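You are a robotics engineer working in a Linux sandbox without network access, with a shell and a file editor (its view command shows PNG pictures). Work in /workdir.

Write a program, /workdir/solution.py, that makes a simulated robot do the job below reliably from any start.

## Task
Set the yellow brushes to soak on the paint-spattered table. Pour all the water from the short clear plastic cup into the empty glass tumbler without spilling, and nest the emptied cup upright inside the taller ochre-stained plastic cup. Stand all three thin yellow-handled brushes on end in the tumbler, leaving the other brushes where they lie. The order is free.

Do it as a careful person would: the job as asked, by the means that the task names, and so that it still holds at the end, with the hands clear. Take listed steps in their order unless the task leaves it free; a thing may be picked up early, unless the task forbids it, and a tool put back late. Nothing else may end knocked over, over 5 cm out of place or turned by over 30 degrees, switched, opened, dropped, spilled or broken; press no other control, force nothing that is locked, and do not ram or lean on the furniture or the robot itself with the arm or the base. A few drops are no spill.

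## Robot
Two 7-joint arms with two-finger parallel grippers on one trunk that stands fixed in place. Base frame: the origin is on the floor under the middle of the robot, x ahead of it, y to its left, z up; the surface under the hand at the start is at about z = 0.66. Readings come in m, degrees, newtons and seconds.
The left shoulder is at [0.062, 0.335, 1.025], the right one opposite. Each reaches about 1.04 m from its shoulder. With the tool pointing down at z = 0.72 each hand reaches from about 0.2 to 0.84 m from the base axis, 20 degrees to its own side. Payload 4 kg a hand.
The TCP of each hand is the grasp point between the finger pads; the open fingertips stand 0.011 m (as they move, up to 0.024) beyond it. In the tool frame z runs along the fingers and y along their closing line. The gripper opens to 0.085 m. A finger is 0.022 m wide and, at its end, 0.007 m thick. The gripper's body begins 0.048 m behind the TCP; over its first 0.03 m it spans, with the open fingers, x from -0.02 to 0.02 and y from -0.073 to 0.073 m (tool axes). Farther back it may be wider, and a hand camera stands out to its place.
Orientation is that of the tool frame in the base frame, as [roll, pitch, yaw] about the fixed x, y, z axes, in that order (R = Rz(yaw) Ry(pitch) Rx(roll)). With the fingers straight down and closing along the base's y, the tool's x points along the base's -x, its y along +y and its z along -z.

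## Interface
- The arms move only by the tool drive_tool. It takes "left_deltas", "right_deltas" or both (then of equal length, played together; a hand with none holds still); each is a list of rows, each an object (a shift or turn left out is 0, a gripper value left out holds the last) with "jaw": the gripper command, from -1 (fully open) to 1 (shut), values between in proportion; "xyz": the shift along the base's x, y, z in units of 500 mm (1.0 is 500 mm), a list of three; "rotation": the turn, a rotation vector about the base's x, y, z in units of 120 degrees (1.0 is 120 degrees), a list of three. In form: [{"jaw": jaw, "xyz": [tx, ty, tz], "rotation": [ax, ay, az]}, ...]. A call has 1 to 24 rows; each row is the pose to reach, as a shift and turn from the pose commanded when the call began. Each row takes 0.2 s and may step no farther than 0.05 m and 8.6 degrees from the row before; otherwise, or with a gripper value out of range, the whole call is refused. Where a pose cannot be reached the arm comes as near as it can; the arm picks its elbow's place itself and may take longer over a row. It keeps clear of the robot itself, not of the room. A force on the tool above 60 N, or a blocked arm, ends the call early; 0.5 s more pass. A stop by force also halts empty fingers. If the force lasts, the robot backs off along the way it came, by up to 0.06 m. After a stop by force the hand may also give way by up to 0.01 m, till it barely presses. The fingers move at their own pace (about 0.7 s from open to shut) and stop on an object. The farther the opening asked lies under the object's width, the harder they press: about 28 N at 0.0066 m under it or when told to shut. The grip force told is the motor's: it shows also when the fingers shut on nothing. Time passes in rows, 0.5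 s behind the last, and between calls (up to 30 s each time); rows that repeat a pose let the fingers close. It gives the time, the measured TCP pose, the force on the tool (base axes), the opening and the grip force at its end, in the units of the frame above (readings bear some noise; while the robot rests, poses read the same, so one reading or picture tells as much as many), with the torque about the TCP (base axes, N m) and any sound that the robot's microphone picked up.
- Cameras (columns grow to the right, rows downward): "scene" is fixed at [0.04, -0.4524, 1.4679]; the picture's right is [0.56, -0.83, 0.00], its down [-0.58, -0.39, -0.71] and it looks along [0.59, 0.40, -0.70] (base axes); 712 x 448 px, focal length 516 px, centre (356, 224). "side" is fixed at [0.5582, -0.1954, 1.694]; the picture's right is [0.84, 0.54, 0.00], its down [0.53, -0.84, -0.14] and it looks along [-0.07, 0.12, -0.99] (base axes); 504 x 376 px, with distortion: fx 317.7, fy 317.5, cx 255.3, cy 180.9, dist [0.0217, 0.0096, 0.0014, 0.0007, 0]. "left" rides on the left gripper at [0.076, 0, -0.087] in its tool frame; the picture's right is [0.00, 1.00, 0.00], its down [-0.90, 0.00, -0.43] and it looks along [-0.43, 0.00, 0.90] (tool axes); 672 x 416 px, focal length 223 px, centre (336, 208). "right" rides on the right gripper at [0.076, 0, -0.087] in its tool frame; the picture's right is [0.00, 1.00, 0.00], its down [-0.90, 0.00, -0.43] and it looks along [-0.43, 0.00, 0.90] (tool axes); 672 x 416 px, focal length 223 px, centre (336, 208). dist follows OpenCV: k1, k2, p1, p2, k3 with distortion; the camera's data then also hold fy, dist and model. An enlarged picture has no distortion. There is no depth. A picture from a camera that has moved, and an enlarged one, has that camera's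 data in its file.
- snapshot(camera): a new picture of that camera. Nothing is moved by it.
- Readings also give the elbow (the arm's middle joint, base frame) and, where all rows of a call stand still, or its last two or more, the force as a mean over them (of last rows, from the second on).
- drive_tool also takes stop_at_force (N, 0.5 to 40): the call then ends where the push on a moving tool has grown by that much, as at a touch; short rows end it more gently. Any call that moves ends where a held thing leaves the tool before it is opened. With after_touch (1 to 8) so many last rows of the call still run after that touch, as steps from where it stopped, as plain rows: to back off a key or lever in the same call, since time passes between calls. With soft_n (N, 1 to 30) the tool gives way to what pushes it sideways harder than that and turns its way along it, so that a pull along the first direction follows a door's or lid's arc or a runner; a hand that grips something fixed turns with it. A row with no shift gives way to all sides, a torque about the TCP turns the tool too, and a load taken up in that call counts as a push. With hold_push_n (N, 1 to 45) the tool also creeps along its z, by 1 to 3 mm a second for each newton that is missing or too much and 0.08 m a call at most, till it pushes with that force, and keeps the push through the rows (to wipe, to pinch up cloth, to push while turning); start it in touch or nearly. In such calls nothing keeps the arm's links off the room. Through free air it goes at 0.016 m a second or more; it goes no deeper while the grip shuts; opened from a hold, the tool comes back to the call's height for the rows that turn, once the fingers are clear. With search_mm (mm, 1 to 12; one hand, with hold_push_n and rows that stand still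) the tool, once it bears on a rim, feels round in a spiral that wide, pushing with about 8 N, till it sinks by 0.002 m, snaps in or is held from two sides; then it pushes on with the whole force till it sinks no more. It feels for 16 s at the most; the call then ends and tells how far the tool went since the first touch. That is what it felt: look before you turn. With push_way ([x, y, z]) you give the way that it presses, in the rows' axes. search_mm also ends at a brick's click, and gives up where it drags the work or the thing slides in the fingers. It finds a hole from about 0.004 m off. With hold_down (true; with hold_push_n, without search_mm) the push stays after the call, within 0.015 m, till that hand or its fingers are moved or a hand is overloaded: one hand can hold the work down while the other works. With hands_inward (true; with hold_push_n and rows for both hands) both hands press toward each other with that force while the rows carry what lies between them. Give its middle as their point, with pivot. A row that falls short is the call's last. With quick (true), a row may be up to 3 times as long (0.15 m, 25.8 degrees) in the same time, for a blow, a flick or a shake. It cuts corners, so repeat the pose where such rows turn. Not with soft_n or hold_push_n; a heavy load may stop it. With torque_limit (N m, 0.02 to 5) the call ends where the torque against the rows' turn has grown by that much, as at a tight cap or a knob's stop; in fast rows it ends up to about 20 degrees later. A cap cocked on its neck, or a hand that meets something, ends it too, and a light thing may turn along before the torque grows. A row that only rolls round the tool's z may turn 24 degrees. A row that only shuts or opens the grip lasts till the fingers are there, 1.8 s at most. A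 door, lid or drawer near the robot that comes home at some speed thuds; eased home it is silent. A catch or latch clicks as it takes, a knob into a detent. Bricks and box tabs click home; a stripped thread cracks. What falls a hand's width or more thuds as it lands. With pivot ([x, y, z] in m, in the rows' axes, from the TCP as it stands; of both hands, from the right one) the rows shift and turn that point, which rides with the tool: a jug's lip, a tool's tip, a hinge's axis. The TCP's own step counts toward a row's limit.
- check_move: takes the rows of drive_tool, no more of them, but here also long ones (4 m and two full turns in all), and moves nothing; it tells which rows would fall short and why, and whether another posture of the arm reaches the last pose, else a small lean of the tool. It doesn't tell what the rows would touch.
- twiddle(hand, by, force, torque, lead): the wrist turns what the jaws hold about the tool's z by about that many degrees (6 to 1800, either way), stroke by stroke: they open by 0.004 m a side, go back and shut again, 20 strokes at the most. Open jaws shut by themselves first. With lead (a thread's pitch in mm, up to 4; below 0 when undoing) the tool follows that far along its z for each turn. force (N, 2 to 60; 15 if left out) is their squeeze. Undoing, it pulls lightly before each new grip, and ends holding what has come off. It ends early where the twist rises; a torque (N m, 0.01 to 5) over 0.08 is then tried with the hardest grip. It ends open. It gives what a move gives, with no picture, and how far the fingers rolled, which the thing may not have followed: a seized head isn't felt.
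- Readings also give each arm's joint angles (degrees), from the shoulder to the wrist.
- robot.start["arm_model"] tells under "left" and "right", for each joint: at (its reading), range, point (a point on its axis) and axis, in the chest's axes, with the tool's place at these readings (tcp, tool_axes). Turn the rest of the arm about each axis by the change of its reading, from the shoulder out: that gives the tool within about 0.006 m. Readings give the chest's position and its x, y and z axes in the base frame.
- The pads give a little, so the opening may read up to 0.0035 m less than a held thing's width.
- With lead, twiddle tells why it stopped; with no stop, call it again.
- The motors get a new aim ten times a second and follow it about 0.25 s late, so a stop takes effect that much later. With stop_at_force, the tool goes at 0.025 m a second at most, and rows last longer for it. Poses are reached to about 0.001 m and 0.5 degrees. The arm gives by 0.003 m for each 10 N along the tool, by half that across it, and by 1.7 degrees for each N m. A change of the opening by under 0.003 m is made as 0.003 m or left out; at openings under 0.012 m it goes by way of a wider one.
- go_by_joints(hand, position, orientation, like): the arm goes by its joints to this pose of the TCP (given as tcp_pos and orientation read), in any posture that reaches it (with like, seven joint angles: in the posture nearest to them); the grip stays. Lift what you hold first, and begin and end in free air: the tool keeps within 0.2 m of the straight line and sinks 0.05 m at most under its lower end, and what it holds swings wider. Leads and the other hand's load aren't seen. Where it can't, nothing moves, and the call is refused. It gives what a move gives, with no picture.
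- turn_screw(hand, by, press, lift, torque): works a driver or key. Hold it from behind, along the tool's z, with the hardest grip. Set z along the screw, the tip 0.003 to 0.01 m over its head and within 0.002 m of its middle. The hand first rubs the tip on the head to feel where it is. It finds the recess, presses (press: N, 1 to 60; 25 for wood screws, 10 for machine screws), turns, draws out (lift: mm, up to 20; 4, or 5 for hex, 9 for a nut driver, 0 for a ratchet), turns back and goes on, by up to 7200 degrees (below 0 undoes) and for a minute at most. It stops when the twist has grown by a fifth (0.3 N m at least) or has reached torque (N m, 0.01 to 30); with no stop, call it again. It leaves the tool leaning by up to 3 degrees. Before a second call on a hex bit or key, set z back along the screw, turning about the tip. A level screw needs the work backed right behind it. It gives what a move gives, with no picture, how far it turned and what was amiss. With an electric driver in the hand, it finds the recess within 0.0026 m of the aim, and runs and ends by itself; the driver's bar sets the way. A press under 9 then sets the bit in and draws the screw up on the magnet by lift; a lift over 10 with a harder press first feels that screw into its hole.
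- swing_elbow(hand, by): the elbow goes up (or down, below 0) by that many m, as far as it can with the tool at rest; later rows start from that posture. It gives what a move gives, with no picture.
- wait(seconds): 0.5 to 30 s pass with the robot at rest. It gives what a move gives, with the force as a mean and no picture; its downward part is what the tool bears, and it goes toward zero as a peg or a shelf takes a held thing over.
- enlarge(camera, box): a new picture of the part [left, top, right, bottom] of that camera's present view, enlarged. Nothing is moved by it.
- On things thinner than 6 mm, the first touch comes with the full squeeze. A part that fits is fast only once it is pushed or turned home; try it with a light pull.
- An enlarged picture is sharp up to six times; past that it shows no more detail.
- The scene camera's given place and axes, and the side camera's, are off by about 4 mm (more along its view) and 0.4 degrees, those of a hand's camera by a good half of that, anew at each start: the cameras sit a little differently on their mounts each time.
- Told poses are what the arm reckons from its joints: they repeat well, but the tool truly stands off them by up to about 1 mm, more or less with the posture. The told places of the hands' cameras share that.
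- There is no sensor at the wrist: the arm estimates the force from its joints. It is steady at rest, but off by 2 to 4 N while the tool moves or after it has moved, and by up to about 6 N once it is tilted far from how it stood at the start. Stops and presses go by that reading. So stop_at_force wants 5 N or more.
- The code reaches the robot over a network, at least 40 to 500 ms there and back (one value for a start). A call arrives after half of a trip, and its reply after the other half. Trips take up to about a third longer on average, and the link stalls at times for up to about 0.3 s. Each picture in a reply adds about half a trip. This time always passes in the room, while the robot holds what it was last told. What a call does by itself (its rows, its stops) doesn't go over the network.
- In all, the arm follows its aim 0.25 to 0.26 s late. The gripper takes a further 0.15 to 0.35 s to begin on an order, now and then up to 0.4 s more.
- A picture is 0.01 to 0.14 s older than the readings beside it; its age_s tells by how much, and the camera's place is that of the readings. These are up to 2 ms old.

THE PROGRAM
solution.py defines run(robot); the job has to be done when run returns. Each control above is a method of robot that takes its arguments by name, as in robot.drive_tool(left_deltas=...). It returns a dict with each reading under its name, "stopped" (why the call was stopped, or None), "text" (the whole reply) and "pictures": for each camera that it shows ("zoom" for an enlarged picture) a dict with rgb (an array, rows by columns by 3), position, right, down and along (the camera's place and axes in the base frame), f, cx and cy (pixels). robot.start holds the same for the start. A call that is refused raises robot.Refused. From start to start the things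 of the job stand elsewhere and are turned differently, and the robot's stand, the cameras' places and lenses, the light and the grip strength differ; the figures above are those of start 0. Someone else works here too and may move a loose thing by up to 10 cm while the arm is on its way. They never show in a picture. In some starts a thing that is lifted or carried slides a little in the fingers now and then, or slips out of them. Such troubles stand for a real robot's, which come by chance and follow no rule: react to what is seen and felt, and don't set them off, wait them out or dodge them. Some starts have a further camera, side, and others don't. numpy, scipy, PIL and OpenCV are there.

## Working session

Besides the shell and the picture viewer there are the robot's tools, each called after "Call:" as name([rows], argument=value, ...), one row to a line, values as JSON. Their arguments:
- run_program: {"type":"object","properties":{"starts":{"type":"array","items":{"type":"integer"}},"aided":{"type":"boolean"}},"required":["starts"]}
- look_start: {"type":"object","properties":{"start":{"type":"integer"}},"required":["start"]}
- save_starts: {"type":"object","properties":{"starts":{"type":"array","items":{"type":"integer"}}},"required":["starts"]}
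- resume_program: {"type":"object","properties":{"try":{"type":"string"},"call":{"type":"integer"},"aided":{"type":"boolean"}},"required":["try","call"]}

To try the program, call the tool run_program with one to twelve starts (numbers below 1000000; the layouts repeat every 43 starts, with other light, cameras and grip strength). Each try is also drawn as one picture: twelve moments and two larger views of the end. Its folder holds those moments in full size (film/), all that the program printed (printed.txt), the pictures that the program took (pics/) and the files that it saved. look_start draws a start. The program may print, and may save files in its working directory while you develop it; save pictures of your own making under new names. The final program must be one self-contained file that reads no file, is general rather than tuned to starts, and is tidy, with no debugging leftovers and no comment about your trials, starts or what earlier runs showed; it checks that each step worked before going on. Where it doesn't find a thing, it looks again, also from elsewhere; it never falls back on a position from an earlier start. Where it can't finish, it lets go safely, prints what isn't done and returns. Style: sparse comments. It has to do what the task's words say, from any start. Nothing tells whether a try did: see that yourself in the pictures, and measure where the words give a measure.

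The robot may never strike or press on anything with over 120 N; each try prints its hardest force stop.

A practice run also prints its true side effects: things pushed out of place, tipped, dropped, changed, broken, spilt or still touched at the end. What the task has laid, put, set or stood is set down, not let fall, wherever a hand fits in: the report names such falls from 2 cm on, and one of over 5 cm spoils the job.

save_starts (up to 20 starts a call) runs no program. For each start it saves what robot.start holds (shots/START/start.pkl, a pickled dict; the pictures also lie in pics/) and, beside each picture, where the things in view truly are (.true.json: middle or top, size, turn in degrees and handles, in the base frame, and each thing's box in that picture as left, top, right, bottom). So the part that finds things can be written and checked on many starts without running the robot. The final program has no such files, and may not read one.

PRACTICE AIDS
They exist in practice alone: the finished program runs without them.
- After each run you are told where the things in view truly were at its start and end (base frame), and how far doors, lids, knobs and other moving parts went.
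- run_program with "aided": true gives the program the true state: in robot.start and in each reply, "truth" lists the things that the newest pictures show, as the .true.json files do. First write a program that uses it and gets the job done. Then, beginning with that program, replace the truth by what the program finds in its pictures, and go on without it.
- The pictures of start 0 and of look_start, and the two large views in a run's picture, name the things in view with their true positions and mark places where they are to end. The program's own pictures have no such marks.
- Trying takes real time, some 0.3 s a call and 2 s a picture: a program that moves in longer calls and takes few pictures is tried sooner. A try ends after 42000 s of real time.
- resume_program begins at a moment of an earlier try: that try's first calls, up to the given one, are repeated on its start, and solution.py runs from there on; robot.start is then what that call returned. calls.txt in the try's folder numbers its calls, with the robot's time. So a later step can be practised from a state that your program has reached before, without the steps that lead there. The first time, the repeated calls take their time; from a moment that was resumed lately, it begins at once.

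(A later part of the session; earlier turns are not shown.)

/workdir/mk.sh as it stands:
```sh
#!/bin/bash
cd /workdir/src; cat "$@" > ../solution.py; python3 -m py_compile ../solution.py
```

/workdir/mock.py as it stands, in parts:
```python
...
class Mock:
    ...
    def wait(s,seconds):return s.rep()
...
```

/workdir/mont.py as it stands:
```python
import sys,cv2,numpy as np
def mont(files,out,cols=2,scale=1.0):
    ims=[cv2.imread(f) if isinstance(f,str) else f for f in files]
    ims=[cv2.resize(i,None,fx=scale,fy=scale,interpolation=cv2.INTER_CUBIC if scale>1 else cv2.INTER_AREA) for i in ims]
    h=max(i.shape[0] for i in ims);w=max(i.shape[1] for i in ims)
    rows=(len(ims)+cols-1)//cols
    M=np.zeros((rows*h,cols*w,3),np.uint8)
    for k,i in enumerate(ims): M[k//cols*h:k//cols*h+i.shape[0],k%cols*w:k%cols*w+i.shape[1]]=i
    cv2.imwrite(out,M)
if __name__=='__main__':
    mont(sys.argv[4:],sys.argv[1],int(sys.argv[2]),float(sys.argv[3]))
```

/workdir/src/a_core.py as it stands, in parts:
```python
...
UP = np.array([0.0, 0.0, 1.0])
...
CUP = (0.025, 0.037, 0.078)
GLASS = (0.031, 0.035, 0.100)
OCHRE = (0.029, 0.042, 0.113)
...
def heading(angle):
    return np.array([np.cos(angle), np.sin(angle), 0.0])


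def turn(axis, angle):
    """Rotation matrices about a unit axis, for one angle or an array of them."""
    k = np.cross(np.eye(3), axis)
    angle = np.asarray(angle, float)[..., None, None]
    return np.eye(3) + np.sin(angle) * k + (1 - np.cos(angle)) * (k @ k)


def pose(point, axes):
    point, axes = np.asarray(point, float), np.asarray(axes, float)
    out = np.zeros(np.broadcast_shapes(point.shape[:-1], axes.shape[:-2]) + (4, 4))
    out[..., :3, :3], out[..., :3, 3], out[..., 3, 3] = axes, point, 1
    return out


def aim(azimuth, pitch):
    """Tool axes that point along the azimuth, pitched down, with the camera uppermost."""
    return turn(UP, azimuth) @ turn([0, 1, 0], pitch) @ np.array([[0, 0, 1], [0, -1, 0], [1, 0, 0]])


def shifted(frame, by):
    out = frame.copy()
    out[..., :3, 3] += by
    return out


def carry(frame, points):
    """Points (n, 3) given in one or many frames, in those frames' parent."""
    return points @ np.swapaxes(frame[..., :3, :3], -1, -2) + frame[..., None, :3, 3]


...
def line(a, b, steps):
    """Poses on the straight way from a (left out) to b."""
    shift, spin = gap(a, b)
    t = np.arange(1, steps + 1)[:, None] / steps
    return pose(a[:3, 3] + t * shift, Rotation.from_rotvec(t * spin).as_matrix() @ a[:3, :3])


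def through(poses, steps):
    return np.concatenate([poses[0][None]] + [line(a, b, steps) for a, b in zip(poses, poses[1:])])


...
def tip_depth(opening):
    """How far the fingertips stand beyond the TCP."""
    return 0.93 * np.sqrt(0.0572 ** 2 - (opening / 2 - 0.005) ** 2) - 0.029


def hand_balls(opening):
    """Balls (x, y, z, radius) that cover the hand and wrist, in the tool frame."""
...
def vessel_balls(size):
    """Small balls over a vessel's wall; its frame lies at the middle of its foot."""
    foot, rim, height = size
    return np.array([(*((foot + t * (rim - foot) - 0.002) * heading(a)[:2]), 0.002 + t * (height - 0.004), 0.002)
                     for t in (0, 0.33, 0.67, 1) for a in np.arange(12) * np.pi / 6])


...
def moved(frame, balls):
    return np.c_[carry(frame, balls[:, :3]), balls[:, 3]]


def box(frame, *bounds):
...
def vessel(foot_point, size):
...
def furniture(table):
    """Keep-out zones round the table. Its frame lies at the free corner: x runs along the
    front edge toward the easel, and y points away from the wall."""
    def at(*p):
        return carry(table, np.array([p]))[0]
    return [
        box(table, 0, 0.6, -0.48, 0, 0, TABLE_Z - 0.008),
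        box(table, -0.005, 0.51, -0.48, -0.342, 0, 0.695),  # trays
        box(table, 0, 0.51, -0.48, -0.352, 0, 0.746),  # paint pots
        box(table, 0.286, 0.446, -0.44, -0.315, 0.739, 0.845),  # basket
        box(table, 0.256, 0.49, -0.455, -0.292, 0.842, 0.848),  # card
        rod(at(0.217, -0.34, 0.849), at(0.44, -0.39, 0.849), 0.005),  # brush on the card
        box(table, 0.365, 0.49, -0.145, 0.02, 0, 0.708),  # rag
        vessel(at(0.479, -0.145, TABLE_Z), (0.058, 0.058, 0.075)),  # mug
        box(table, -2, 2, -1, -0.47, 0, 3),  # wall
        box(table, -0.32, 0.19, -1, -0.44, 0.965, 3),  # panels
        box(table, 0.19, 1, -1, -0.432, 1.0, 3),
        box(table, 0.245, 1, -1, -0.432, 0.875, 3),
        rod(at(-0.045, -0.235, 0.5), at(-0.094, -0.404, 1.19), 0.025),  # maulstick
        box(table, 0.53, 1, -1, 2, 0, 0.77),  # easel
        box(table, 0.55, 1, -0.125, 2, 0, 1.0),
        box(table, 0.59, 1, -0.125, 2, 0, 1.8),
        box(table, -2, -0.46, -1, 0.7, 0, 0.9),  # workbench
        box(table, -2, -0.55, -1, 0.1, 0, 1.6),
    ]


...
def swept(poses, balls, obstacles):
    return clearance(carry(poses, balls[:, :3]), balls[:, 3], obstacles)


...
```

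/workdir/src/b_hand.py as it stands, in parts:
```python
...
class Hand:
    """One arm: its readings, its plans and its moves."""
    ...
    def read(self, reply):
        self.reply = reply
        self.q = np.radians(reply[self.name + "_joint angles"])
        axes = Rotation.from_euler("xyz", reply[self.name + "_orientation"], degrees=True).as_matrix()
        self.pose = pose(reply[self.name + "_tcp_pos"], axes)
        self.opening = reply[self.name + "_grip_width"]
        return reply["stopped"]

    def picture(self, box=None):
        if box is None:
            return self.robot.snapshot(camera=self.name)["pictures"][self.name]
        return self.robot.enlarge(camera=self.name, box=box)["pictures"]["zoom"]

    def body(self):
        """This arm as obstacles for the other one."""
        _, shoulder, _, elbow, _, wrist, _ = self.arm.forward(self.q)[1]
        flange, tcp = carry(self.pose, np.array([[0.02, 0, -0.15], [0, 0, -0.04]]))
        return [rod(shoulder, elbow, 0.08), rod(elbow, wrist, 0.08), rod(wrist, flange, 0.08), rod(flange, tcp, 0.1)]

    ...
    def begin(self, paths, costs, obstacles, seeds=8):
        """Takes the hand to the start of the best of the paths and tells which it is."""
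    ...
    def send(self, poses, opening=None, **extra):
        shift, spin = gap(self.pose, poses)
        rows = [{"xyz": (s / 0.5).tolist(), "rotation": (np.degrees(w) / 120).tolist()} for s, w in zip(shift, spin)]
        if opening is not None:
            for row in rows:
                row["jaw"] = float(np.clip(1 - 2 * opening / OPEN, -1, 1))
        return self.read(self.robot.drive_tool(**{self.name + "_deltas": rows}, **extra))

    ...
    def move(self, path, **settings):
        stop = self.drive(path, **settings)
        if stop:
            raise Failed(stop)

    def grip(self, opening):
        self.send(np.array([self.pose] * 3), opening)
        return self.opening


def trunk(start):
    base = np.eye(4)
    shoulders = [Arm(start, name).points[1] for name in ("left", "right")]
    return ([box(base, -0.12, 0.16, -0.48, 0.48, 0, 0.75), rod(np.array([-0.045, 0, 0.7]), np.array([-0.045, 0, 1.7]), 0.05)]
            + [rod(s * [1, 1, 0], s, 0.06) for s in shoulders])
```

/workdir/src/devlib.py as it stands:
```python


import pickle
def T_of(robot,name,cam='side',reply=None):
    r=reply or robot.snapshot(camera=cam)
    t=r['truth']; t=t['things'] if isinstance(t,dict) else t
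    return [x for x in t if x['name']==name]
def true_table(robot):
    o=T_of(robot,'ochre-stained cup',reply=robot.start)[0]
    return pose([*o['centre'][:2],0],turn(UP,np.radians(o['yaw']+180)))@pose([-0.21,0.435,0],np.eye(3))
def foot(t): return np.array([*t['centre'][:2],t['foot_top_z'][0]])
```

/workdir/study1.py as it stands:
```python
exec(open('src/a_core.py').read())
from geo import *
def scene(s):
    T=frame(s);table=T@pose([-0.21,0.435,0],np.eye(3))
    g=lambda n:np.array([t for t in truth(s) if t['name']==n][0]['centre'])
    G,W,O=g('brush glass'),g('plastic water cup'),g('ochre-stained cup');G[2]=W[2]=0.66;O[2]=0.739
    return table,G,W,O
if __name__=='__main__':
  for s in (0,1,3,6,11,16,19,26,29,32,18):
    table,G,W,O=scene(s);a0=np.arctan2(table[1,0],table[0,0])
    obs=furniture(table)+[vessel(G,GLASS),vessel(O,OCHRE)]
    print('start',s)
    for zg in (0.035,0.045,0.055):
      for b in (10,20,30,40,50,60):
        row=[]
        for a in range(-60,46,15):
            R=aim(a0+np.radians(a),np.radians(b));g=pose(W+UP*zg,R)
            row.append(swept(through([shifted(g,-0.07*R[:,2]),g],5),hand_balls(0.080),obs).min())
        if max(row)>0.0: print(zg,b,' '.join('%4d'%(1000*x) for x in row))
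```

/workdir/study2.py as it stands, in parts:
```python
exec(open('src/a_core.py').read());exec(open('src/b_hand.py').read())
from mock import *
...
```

Call:
run_program(starts=[0], aided=true)

```text
start 0: the program ran to its end; ended at 37 s after 26 calls; force stops 0; side effects: none; picture: runs/006_start0/film.png
truly, at the start (base frame, m): plastic water cup middle [0.658, -0.163, 0.699], turned -135.0 degrees; brush glass middle [0.594, -0.071, 0.71], turned -135.0 degrees; ochre-stained cup middle [0.711, -0.35, 0.796], turned -135.0 degrees; fine brush middle [0.439, -0.105, 0.663], turned -136.0 degrees; fine brush middle [0.453, -0.196, 0.663], turned 23.0 degrees; fine brush middle [0.533, -0.237, 0.663], turned 26.0 degrees; waterfall panel middle [0.571, -0.522, 1.274], turned -135.0 degrees; pale lily slat middle [0.672, 0.261, 0.981], turned -45.0 degrees; square-headed lily slat middle [0.612, 0.321, 0.982], turned -45.0 degrees; grape slat middle [0.734, 0.198, 0.98], turned -45.0 degrees; coppered lily slat middle [0.554, 0.378, 0.979], turned -45.0 degrees; oval painted panel middle [0.834, -0.258, 1.15], turned -135.0 degrees; water lily slat middle [0.498, 0.434, 0.979], turned -45.0 degrees; fine brush middle [0.745, -0.216, 0.849], turned 32.0 degrees; dark green pot lid middle [0.547, -0.437, 0.736], turned -137.0 degrees; red ochre pot lid middle [0.589, -0.395, 0.736], turned -134.0 degrees
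truly, at the end (base frame, m): plastic water cup middle [0.663, -0.161, 0.699], turned -129.0 degrees; brush glass middle [0.594, -0.071, 0.71], turned -135.0 degrees; ochre-stained cup middle [0.711, -0.35, 0.796], turned -135.0 degrees; fine brush middle [0.439, -0.105, 0.663], turned -136.0 degrees; fine brush middle [0.453, -0.196, 0.663], turned 23.0 degrees; fine brush middle [0.533, -0.237, 0.663], turned 26.0 degrees; fine brush middle [0.745, -0.216, 0.849], turned 32.0 degrees; wicker basket middle [0.781, -0.198, 0.792], turned -133.0 degrees; picture card middle [0.782, -0.191, 0.845], turned -135.0 degrees; dark blue pot lid middle [0.727, -0.257, 0.736], turned -137.0 degrees; red paint pot middle [0.77, -0.215, 0.706], turned -134.0 degrees; white pot lid middle [0.812, -0.173, 0.736], turned -136.0 degrees; dark blue paint pot middle [0.727, -0.257, 0.706], turned -137.0 degrees; rinsing mug middle [0.696, 0.045, 0.696], turned 90.0 degrees; white paint pot middle [0.812, -0.173, 0.706], turned -136.0 degrees; green earth pot lid middle [0.673, -0.311, 0.736], turned -133.0 degrees
4.6, 96.3, 140.8]
right_elbow: [0.2119, -0.5061, 1.3759]
chest position: [0.0, 0.0, 1.0249]
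chest axes: [[1.0, 0.0, 0.0], [0.0, 1.0, 0.0], [0.0, 0.0, 1.0]]
12
(np.float64(0.013961830461849716), 30, -1, 3.141592653589793)
pre 12.3 [  1.  69. -62.  83.  90.  75.  84.] 0.0248 0.0 [0.1, -1.0, 1.6] [{'name': 'plastic water cup', 'centre': [0.658, -0.163, 0.699], 'size': [0.074, 0.074, 0.078], 'yaw': -135.0, 'tilt': 0, 'foot_top_z': [0.66, 0.738]}]
at 14.2 [  1.  73. -59.  81.  93.  72.  85.] 0.0248 0.1 [2.3, -1.1, 1.7] [{'name': 'plastic water cup', 'centre': [0.658, -0.163, 0.699], 'size': [0.074, 0.074, 0.078], 'yaw': -135.0, 'tilt': 0, 'foot_top_z': [0.66, 0.738]}]
grip 0.012 16.0 [  1.  73. -59.  81.  93.  72.  85.] 0.0115 0.1 [2.2, -1.5, 1.7] [{'name': 'plastic water cup', 'centre': [0.659, -0.162, 0.699], 'size': [0.074, 0.074, 0.078], 'yaw': -134.0, 'tilt': 0, 'foot_top_z': [0.66, 0.739]}]
grip 0.006 17.7 [  1.  73. -59.  81.  93.  72.  85.] 0.0071 3.6 [2.1, -1.5, 2.0] [{'name': 'plastic water cup', 'centre': [0.662, -0.162, 0.7], 'size': [0.074, 0.074, 0.078], 'yaw': -129.0, 'tilt': 1, 'foot_top_z': [0.66, 0.739]}]
grip 0 23.8 [  1.  73. -59.  81.  93.  72.  85.] 0.0071 3.9 [2.1, -1.2, 1.9] [{'name': 'plastic water cup', 'centre': [0.662, -0.162, 0.7], 'size': [0.074, 0.074, 0.078], 'yaw': -129.0, 'tilt': 1, 'foot_top_z': [0.66, 0.739]}]
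lift 25.5 [  0.  70. -60.  81.  90.  73.  87.] 0.0068 3.5 [2.4, -0.9, 0.2] [{'name': 'plastic water cup', 'centre': [0.662, -0.161, 0.729], 'size': [0.074, 0.074, 0.078], 'yaw': -129.0, 'tilt': 1, 'foot_top_z': [0.688, 0.769]}]
wait 25.5 [  0.  70. -60.  81.  90.  73.  87.] 0.0068 3.5 [2.4, -0.9, 0.2] [{'name': 'plastic water cup', 'centre': [0.662, -0.161, 0.728], 'size': [0.074, 0.074, 0.078], 'yaw': -129.0, 'tilt': 1, 'foot_top_z': [0.688, 0.769]}]
down 33.3 [  1.  73. -59.  81.  93.  71.  85.] 0.0071 2.9 [1.0, -0.6, 3.0] [{'name': 'plastic water cup', 'centre': [0.663, -0.161, 0.699], 'size': [0.074, 0.074, 0.078], 'yaw': -129.0, 'tilt': 0, 'foot_top_z': [0.66, 0.739]}]
open 35.0 [  1.  73. -59.  81.  93.  71.  85.] 0.0248 0.0 [1.8, -1.1, 1.6] [{'name': 'plastic water cup', 'centre': [0.663, -0.161, 0.699], 'size': [0.074, 0.074, 0.078], 'yaw': -129.0, 'tilt': 0, 'foot_top_z': [0.66, 0.738]}]
back 36.5 [  1.  69. -62.  83.  90.  75.  84.] 0.0248 0.1 [1.4, -0.9, 0.5] [{'name': 'plastic water cup', 'centre': [0.663, -0.161, 0.699], 'size': [0.074, 0.074, 0.078], 'yaw': -129.0, 'tilt': 0, 'foot_top_z': [0.66, 0.738]}]
```

```bash
cd /workdir; cat runs/006_start0/calls.txt | tr '\n' ';'; ls runs/006_start0/pics/*.png | tr '\n' ' '; cd runs/006_start0/pics; python3 /workdir/mont.py /workdir/v/a.png 2 1.1 $(ls *zoom.png) $(ls *_right.png | sed -n '2p;7p')
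```

```text
1 2.5 s go_by_joints;2 4.9 s go_by_joints;3 6.7 s drive_tool;4 9.6 s go_by_joints;5 12.3 s go_by_joints;6 12.4 s snapshot;7 14.2 s drive_tool;8 14.2 s snapshot;9 16.0 s drive_tool;10 16.1 s snapshot;11 17.7 s drive_tool;12 17.8 s snapshot;13 23.8 s drive_tool;14 23.8 s snapshot;15 23.9 s enlarge;16 25.5 s drive_tool;17 25.6 s snapshot;18 25.7 s enlarge;19 31.3 s wait;20 31.3 s snapshot;21 33.3 s drive_tool;22 33.3 s snapshot;23 35.0 s drive_tool;24 35.1 s snapshot;25 36.5 s drive_tool;26 36.5 s snapshot;runs/006_start0/pics/000_left.png runs/006_start0/pics/000_right.png runs/006_start0/pics/000_scene.png runs/006_start0/pics/000_side.png runs/006_start0/pics/008_right.png runs/006_start0/pics/010_right.png runs/006_start0/pics/012_right.png runs/006_start0/pics/015_right.png runs/006_start0/pics/018_right.png runs/006_start0/pics/019_zoom.png runs/006_start0/pics/021_right.png runs/006_start0/pics/022_zoom.png runs/006_start0/pics/025_right.png runs/006_start0/pics/027_right.png runs/006_start0/pics/029_right.png runs/006_start0/pics/032_right.png 
```

View /workdir/v/a.png

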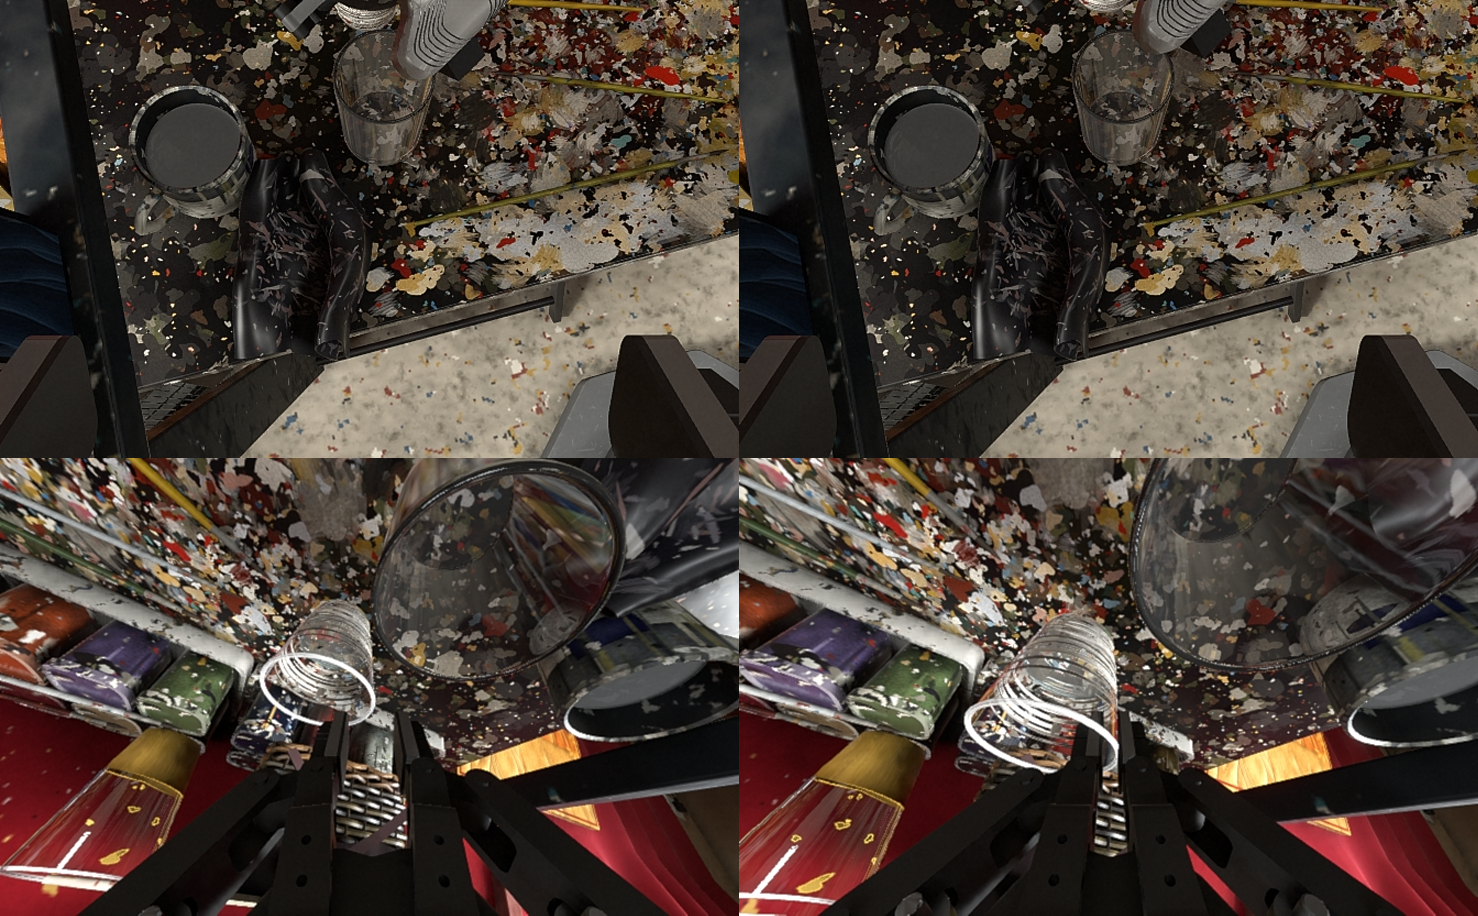

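```bash
cd /workdir; python3 - <<'E'
s=open('src/a_core.py').read()
s=s.replace("box(table, -2, 2, -1, -0.47, 0, 3),","box(table, -2, 2, -1, -0.479, 0, 3),").replace("box(table, 0.19, 1, -1, -0.432, 1.0, 3),","box(table, 0.19, 1, -1, -0.433, 0.96, 3),").replace("box(table, 0.245, 1, -1, -0.432, 0.875, 3),","box(table, 0.25, 1, -1, -0.433, 0.875, 3),")
open('src/a_core.py','w').write(s)
E
cat > src/c_plan.py <<'E'


# ---------------------------------------------------------------- the cup's motions

TAPER = np.arctan((CUP[1] - CUP[0] - 0.003) / CUP[2])
LAST_TILT = np.radians(112)


def pinch(around, lean, flip, depth):
    """Tool pose, in the cup's frame, with the wall between the fingertips to that depth."""
    out = heading(around)
    along = np.cross(UP, out)
    axes = turn(along, TAPER) @ turn(out, lean) @ np.stack([along, out, -UP], 1) @ turn(UP, np.pi * flip)
    axes = axes if np.linalg.det(axes) > 0 else axes * [-1, 1, 1]
    back = tip_depth(0.005) - (depth - 0.011 * abs(np.sin(lean))) / np.cos(lean)
    return pose(CUP[2] * UP + (CUP[1] - 0.004) * out - back * axes[:, 2], axes)


def pouring(glass, way, yaw, above, tilts):
    """Cup poses that tip it along the way while its lip stays over the tumbler's mouth."""
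    axes = turn(heading(way + np.pi / 2), tilts) @ turn(UP, yaw)
    lip = CUP[1] * heading(way - yaw) + CUP[2] * UP
    rise = np.clip(0.031 / np.tan(np.minimum(tilts + TAPER, 1.5)), above, CUP[2] + 0.012)
    return pose(glass - 0.01 * heading(way) + (GLASS[2] + rise)[:, None] * UP - axes @ lip, axes)


def nesting(rim, away, yaw, depth):
    """Cup poses that bring its foot into the mouth at rim aslant, and right it as it sinks."""
    depths = np.r_[-0.09, -0.05, np.linspace(-0.022, depth, 7)]
    tilts = np.interp(depths, [-0.022, 0.012, 0.055], np.radians([30, 24, 0]))
    axes = turn(heading(away + np.pi / 2), tilts) @ turn(UP, yaw)
    feet = rim - depths[:, None] * axes[:, :, 2]
    feet[:2] = feet[2] + np.array([[0.11], [0.05]]) * heading(away) + 0.008 * UP
    return pose(feet, axes)
E
cat > src/x1.py <<'E'

def run(robot):
    table=true_table(robot);a0=np.arctan2(table[1,0],table[0,0])
    W,G,O=[foot(T_of(robot,n,reply=robot.start)[0]) for n in('plastic water cup','brush glass','ochre-stained cup')]
    H,L=Hand(robot,'right'),Hand(robot,'left')
    def show(tag):
        t=T_of(robot,'plastic water cup','right')
        print(tag,H.reply['t'],np.degrees(H.q).round(),H.opening,H.reply['right_grasp_force'],H.reply['right_ft_force'],[[x[k] for k in('centre','yaw','tilt','foot_top_z')] for x in t],flush=True)
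    tgt=carry(table,np.array([[0.3,-0.3,0.8]]))[0]
    room=furniture(table)+trunk(robot.start)
    obs=room+[vessel(G,GLASS),vessel(O,OCHRE)]
    Rs=[aim(a0+np.radians(a),np.radians(b)) for a in(-110,) for b in (45,50,55,60,65)]
    L.begin(np.array([[pose(tgt-0.6*R[:,2],R)] for R in Rs]),[0,0.5,1,1.5,2],obs+H.body())
    obs+=L.body();room+=L.body()
    cup=pose(W,np.eye(3));cb=vessel_balls(CUP);hb=hand_balls(0.006)
    tilts=np.linspace(0,LAST_TILT,9)
    paths=[];costs=[];info=[]
    for psi in np.radians(range(0,360,20)):
      for lean in np.radians(LEANS):
        for flip in (0,1):
            held=pinch(a0+psi,lean,flip,DEPTH);g=cup@held
            P=through([shifted(g,-0.045*g[:3,2]),g],2)
            c=swept(P,hand_balls(0.024),obs).min()
            if c<0.004: continue
            for way in a0+np.radians(range(0,360,30)):
              for yaw in np.radians(range(-120,121,30)):
                if np.cos(a0+psi+yaw-way)>0.2: continue
                for above in (0.02,0.035):
                    C=pouring(G,way,yaw,above,tilts)
                    c2=min(swept(C@held,hb,obs).min(),swept(C,cb,obs).min()+0.003)
                    if c2>0.008: break
                else: continue
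                up=shifted(cup,0.025*UP+0.012*table[:3,1]);high=shifted(cup,0.115*UP+0.03*table[:3,1])
                D=through([cup,up,high],2);D=np.concatenate([D,line(high,C[0],5)])
                c3=min(swept(D@held,hb,obs).min(),swept(D[2:],cb,obs).min()+0.003)
                if c3<0.004: continue
                paths.append(np.concatenate([P,D[1:]@held,C[1:]@held]));costs.append(-60*min(c,c2,c3,0.02)+30*above+0.2*abs(yaw));info.append((held,way,yaw,above,np.degrees([psi,lean,way-a0,yaw]).round(),flip,above,c,c2,c3))
    print(len(paths))
    H.grip(0.024)
    k=H.begin(np.array(paths),costs,obs+[vessel(W,CUP)],4)
    P=paths[k];held,way,yaw,above=info[k][:4];print(info[k][4:]);show('pre')
    H.move(P[2],step=0.015)
    H.send(H.pose[None],0.0);show('grip')
    H.move(P[3:12],step=0.015);show('over')
    C=pouring(G,way,yaw,above,np.linspace(0,LAST_TILT,29))
    for a,b in((1,15),(15,22),(22,29)):
        H.move(C[a:b]@held,spin=3);show('tilt %d'%(4*(b-1)));L.picture([224,33,448,171])
    robot.wait(seconds=2)
    H.move(C[::-1]@held);show('back')
    H.load=moved(np.linalg.inv(held),cb)
    paths=[];costs=[];info=[]
    rim=O+OCHRE[2]*UP
    for yaw in np.radians(range(0,360,10)):
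        C=nesting(rim,a0+np.pi/2,yaw,CUP[2]-DEPTH-0.002)
        c=min(swept(C@held,hb,room).min(),swept(C,cb,room).min()+0.004)
        if c>0.002: paths.append(C@held);costs.append(-100*min(c,0.02));info.append((np.degrees(yaw),c))
    print(info)
    k=H.begin(np.array(paths),costs,obs);print(info[k]);P=paths[k]
    H.move(P[:3],step=0.02);show('above');L.picture([224,33,448,171])
    H.move(P[3:],step=0.008,spin=3);show('in');L.picture([280,33,392,102])
    H.grip(0.02);show('let go');L.picture([280,33,392,102])
    H.move(P[::-1],step=0.02);show('out')
LEANS=(-20,0,20);DEPTH=0.018
E
./mk.sh a_core.py b_hand.py c_plan.py devlib.py x1.py; python3 mock.py 0 | cut -c1-250
```

```text
120
(array([120.,  20.,  90., 120.]), 1, 0.02, np.float64(0.01000703342683575), np.float64(0.011490086149417881), np.float64(0.013431652787492896))
pre 8.100000000000001 [25. 61. -7. 59. 26. 72. 33.] 0.024 0.1 [0.0, 0.0, 0.0] [[[0.658, -0.163, 0.699], -135.0, 0, [0.66, 0.738]]]
grip 9.499999999999996 [24. 63. -7. 62. 27. 67. 32.] 0.0 0.1 [0.0, 0.0, 0.0] [[[0.658, -0.163, 0.699], -135.0, 0, [0.66, 0.738]]]
over 15.899999999999974 [-12.  48. -47.  92.  48.  38. 141.] 0.0 0.1 [0.0, 0.0, 0.0] [[[0.658, -0.163, 0.699], -135.0, 0, [0.66, 0.738]]]
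tilt 56 20.09999999999996 [ 42.  53.  -8. 109. 103.  63.  68.] 0.0 0.1 [0.0, 0.0, 0.0] [[[0.658, -0.163, 0.699], -135.0, 0, [0.66, 0.738]]]
tilt 84 22.49999999999995 [ 57.  71.   1. 101.  99.  87.  65.] 0.0 0.1 [0.0, 0.0, 0.0] [[[0.658, -0.163, 0.699], -135.0, 0, [0.66, 0.738]]]
tilt 112 24.89999999999994 [ 63.  91.  10.  86.  95. 105.  71.] 0.0 0.1 [0.0, 0.0, 0.0] [[[0.658, -0.163, 0.699], -135.0, 0, [0.66, 0.738]]]
back 29.099999999999927 [-10.  46. -43.  92.  44.  36. 143.] 0.0 0.1 [0.0, 0.0, 0.0] [[[0.658, -0.163, 0.699], -135.0, 0, [0.66, 0.738]]]
[]Traceback (most recent call last):
  File "/workdir/mock.py", line 37, in <module>
    t=time.time();m=Mock(int(n),ns);ns['run'](m);print('start',n,'cpu %.1f'%(time.time()-t),'calls',m.calls,'t %.0f'%m.st['t'])
                                    ~~~~~~~~~^^^
  File "solution.py", line 486, in run
    k=H.begin(np.array(paths),costs,obs);print(info[k]);P=paths[k]
  File "solution.py", line 335, in begin
    for index, postures in self.options(paths, costs, obstacles, seeds)[:12]:
                           ~~~~~~~~~~~~^^^^^^^^^^^^^^^^^^^^^^^^^^^^^^^^
  File "solution.py", line 291, in options
    q = (self.arm.solve(q, paths[index, 0], 25) + np.pi) % (2 * np.pi) - np.pi
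                           ~~~~~^^^^^^^^^^
IndexError: too many indices for array: array is 1-dimensional, but 2 were indexed
```

```bash
cd /workdir; cat > study3.py <<'E'
for f in('a_core','b_hand','c_plan'):exec(open(f'src/{f}.py').read())
from study1 import scene
table,G,W,O=scene(0);a0=np.arctan2(table[1,0],table[0,0]);room=furniture(table);cb=vessel_balls(CUP);hb=hand_balls(0.006)
rim=O+OCHRE[2]*UP
C=nesting(rim,a0+np.pi/2,0,0.058)
print((swept(C,cb,room)*1000).round())
for lean in (-30,-20,-10,0,10,20,30):
  for flip in (0,1):
    held=pinch(0,np.radians(lean),flip,0.018);row=[]
    for yaw in range(0,181,15):
        C=nesting(rim,a0+np.pi/2,a0+np.radians(yaw),0.058);row.append(swept(C@held,hb,room).min())
    print(lean,flip,' '.join('%4d'%(1000*x) for x in row))
E
python3 study3.py
```

```text
[36. 18. 16. 14. 12.  8.  4.  4.  6.]
-30 0   -7   -5    4    7    3   -3  -13  -55 -100 -144 -183 -175 -197
-30 1  -40  -27  -14   -2    3   -3  -13  -55 -100 -144 -183 -175 -197
-20 0  -25  -15   -5   -5   -8   -8  -13  -40  -73 -106 -137 -155 -147
-20 1  -63  -50  -35  -19   -9   -8  -13  -40  -73 -106 -137 -155 -147
-10 0  -45  -35  -23  -15  -15  -16  -20  -26  -50  -73  -90 -112 -130
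-10 1  -70  -60  -55  -36  -26  -16  -20  -24  -44  -67  -90 -112 -130
0 0  -84  -66  -49  -35  -24  -19  -20  -19  -35  -52  -67  -66  -88
0 1  -95  -86  -74  -59  -42  -25  -20  -19  -22  -28  -42  -59  -77
10 0 -139 -119  -97  -74  -51  -31  -20  -16  -19  -29  -48  -55  -58
10 1 -139 -119  -99  -80  -57  -33  -20  -16  -15  -15  -16  -28  -38
20 0 -169 -171 -144 -113  -80  -47  -20  -13  -12  -14  -28  -43  -54
20 1 -169 -171 -144 -113  -80  -47  -20  -13  -12   -7   -1   -8  -18
30 0 -197 -205 -190 -151 -107  -62  -21  -21  -11    0   -7  -20  -33
30 1 -197 -205 -190 -151 -107  -62  -21  -21  -11    0    9    7    2
```

```bash
cd /workdir; sed -i 's/^LEANS=.*/LEANS=(-30,30);DEPTH=0.020/' src/x1.py; ./mk.sh a_core.py b_hand.py c_plan.py devlib.py x1.py; python3 mock.py 0 | cut -c1-250
```

```text
90
(array([ 20., -30., 150., -30.]), 0, 0.02, np.float64(0.007741113882086311), np.float64(0.010217095238637244), np.float64(0.007741113882086311))
pre 8.100000000000001 [ 22.  56. -21.  82.  64.  52.  79.] 0.024 0.1 [0.0, 0.0, 0.0] [[[0.658, -0.163, 0.699], -135.0, 0, [0.66, 0.738]]]
grip 9.499999999999996 [ 21.  60. -19.  80.  66.  49.  78.] 0.0 0.1 [0.0, 0.0, 0.0] [[[0.658, -0.163, 0.699], -135.0, 0, [0.66, 0.738]]]
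over 12.699999999999985 [ 34.  69. -20.  34.  47.  91.  79.] 0.0 0.1 [0.0, 0.0, 0.0] [[[0.658, -0.163, 0.699], -135.0, 0, [0.66, 0.738]]]
tilt 56 16.89999999999997 [ 55.  57.   6.  99.  95.  55. -25.] 0.0 0.1 [0.0, 0.0, 0.0] [[[0.658, -0.163, 0.699], -135.0, 0, [0.66, 0.738]]]
tilt 84 19.29999999999996 [ 64.  71.  12. 103. 103.  77. -63.] 0.0 0.1 [0.0, 0.0, 0.0] [[[0.658, -0.163, 0.699], -135.0, 0, [0.66, 0.738]]]
tilt 112 21.699999999999953 [ 68.  90.  17.  90.  93.  96. -82.] 0.0 0.1 [0.0, 0.0, 0.0] [[[0.658, -0.163, 0.699], -135.0, 0, [0.66, 0.738]]]
back 25.899999999999938 [ 35.  68. -17.  34.  45.  91.  80.] 0.0 0.1 [0.0, 0.0, 0.0] [[[0.658, -0.163, 0.699], -135.0, 0, [0.66, 0.738]]]
[(np.float64(10.0), np.float64(0.00396293509059593)), (np.float64(20.0), np.float64(0.007993011107121282)), (np.float64(29.999999999999996), np.float64(0.005863035401328858)), (np.float64(40.0), np.float64(0.0030520078898704957))]
(np.float64(20.0), np.float64(0.007993011107121282))
above 33.49999999999996 [ 13.  39. -17. 110. 106.  54.  70.] 0.0 0.1 [0.0, 0.0, 0.0] [[[0.658, -0.163, 0.699], -135.0, 0, [0.66, 0.738]]]
in 36.3 [-12.  43. -31.  91.  63.  36. 122.] 0.0 0.1 [0.0, 0.0, 0.0] [[[0.658, -0.163, 0.699], -135.0, 0, [0.66, 0.738]]]
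let go 36.900000000000006 [-12.  43. -31.  91.  63.  36. 122.] 0.02 0.1 [0.0, 0.0, 0.0] [[[0.658, -0.163, 0.699], -135.0, 0, [0.66, 0.738]]]
out 39.700000000000045 [ 28.  36. -16. 115.  94.  61.  66.] 0.02 0.1 [0.0, 0.0, 0.0] [[[0.658, -0.163, 0.699], -135.0, 0, [0.66, 0.738]]]
start 0 cpu 6.1 calls 39 t 40
```

Call:
run_program(starts=[0], aided=true)

```text
start 0: the program ran to its end; ended at 62 s after 39 calls; force stops 0; side effects: none; picture: runs/007_start0/film.png
truly, at the start (base frame, m): plastic water cup middle [0.658, -0.163, 0.699], turned -135.0 degrees; brush glass middle [0.594, -0.071, 0.71], turned -135.0 degrees; ochre-stained cup middle [0.711, -0.35, 0.796], turned -135.0 degrees; fine brush middle [0.439, -0.105, 0.663], turned -136.0 degrees; fine brush middle [0.453, -0.196, 0.663], turned 23.0 degrees; fine brush middle [0.533, -0.237, 0.663], turned 26.0 degrees; waterfall panel middle [0.571, -0.522, 1.274], turned -135.0 degrees; pale lily slat middle [0.672, 0.261, 0.981], turned -45.0 degrees; square-headed lily slat middle [0.612, 0.321, 0.982], turned -45.0 degrees; grape slat middle [0.734, 0.198, 0.98], turned -45.0 degrees; coppered lily slat middle [0.554, 0.378, 0.979], turned -45.0 degrees; oval painted panel middle [0.834, -0.258, 1.15], turned -135.0 degrees; water lily slat middle [0.498, 0.434, 0.979], turned -45.0 degrees; fine brush middle [0.745, -0.216, 0.849], turned 32.0 degrees; dark green pot lid middle [0.547, -0.437, 0.736], turned -137.0 degrees; red ochre pot lid middle [0.589, -0.395, 0.736], turned -134.0 degrees
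truly, at the end (base frame, m): plastic water cup middle [0.711, -0.35, 0.8], turned -105.0 degrees; brush glass middle [0.594, -0.071, 0.71], turned -135.0 degrees; ochre-stained cup middle [0.711, -0.35, 0.796], turned -135.0 degrees; fine brush middle [0.439, -0.105, 0.663], turned -136.0 degrees; fine brush middle [0.453, -0.196, 0.663], turned 23.0 degrees; fine brush middle [0.533, -0.237, 0.663], turned 26.0 degrees; fine brush middle [0.745, -0.216, 0.849], turned 32.0 degrees; picture card middle [0.782, -0.191, 0.845], turned -135.0 degrees; green earth pot lid middle [0.673, -0.311, 0.736], turned -133.0 degrees; wicker basket middle [0.781, -0.198, 0.792], turned -133.0 degrees; dark blue pot lid middle [0.727, -0.257, 0.736], turned -137.0 degrees; violet pot lid middle [0.631, -0.353, 0.736], turned -136.0 degrees; fine brush middle [0.837, -0.235, 0.849], turned 44.0 degrees; fine brush middle [0.627, -0.382, 0.742], turned 50.0 degrees; green earth paint pot middle [0.673, -0.311, 0.706], turned -133.0 degrees; dark blue paint pot middle [0.727, -0.257, 0.706], turned -137.0 degrees
90
(array([ 20., -30., 150., -30.]), 0, 0.02, np.float64(0.007741113882086311), np.float64(0.010982109458509401), np.float64(0.007741113882086311))
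pre 16.4 [ 22.  56. -20.  82.  64.  52.  79.] 0.0236 0.1 [1.7, -2.7, 1.4] [[[0.658, -0.163, 0.699], -135.0, 0, [0.66, 0.738]]]
grip 19.4 [ 21.  60. -19.  80.  65.  49.  79.] 0.0065 27.2 [2.8, -1.5, 1.5] [[[0.66, -0.163, 0.7], -129.0, 1, [0.66, 0.74]]]
over 23.3 [ 34.  68. -18.  34.  46.  91.  79.] 0.0065 27.8 [2.2, -2.6, 1.3] [[[0.64, -0.06, 0.81], -159.0, 1, [0.77, 0.85]]]
tilt 56 28.2 [ 55.  57.   7.  99.  95.  54. -25.] 0.0065 27.5 [0.8, 0.3, 0.9] [[[0.657, -0.057, 0.79], -154.0, 56, [0.734, 0.845]]]
tilt 84 31.3 [ 65.  71.  13. 103. 102.  76. -63.] 0.0065 26.6 [2.1, -0.3, 0.4] [[[0.646, -0.058, 0.814], -119.0, 84, [0.77, 0.859]]]
tilt 112 34.5 [ 69.  91.  18.  90.  93.  96. -83.] 0.0065 27.2 [2.4, 1.3, 2.7] [[[0.625, -0.065, 0.83], -1.0, 112, [0.777, 0.883]]]
back 42.1 [ 33.  69. -23.  33.  50.  92.  78.] 0.0065 26.4 [2.0, -2.0, 1.7] [[[0.642, -0.061, 0.81], -159.0, 1, [0.771, 0.85]]]
[(np.float64(10.0), np.float64(0.00396293509059593)), (np.float64(20.0), np.float64(0.007993011107121282)), (np.float64(29.999999999999996), np.float64(0.005863035401328858)), (np.float64(40.0), np.float64(0.0030520078898704957))]
(np.float64(20.0), np.float64(0.007993011107121282))
above 52.5 [  9.  40. -23. 110. 106.  57.  71.] 0.0065 26.6 [1.2, 0.4, 1.6] [[[0.692, -0.327, 0.904], -112.0, 29, [0.846, 0.962]]]
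in 56.0 [-15.  44. -36.  91.  67.  38. 120.] 0.0065 27.3 [0.7, -0.5, 1.1] [[[0.713, -0.35, 0.835], -109.0, 1, [0.795, 0.875]]]
let go 57.8 [-15.  44. -36.  91.  67.  38. 120.] 0.0201 0.2 [0.2, -0.4, 0.2] [[[0.711, -0.35, 0.8], -105.0, 0, [0.761, 0.839]]]
out 61.4 [ 26.  36. -19. 115.  94.  63.  66.] 0.0201 0.1 [1.5, -1.5, 0.9] [[[0.711, -0.35, 0.8], -105.0, 0, [0.761, 0.839]]]
```

```bash
cd /workdir/runs/007_start0/pics; python3 /workdir/mont.py /workdir/v/a.png 3 0.9 $(ls *zoom.png) $(ls *_right.png | sed -n '4p;6p;9p;10p;11p;12p')
```

```text
(no output)
```

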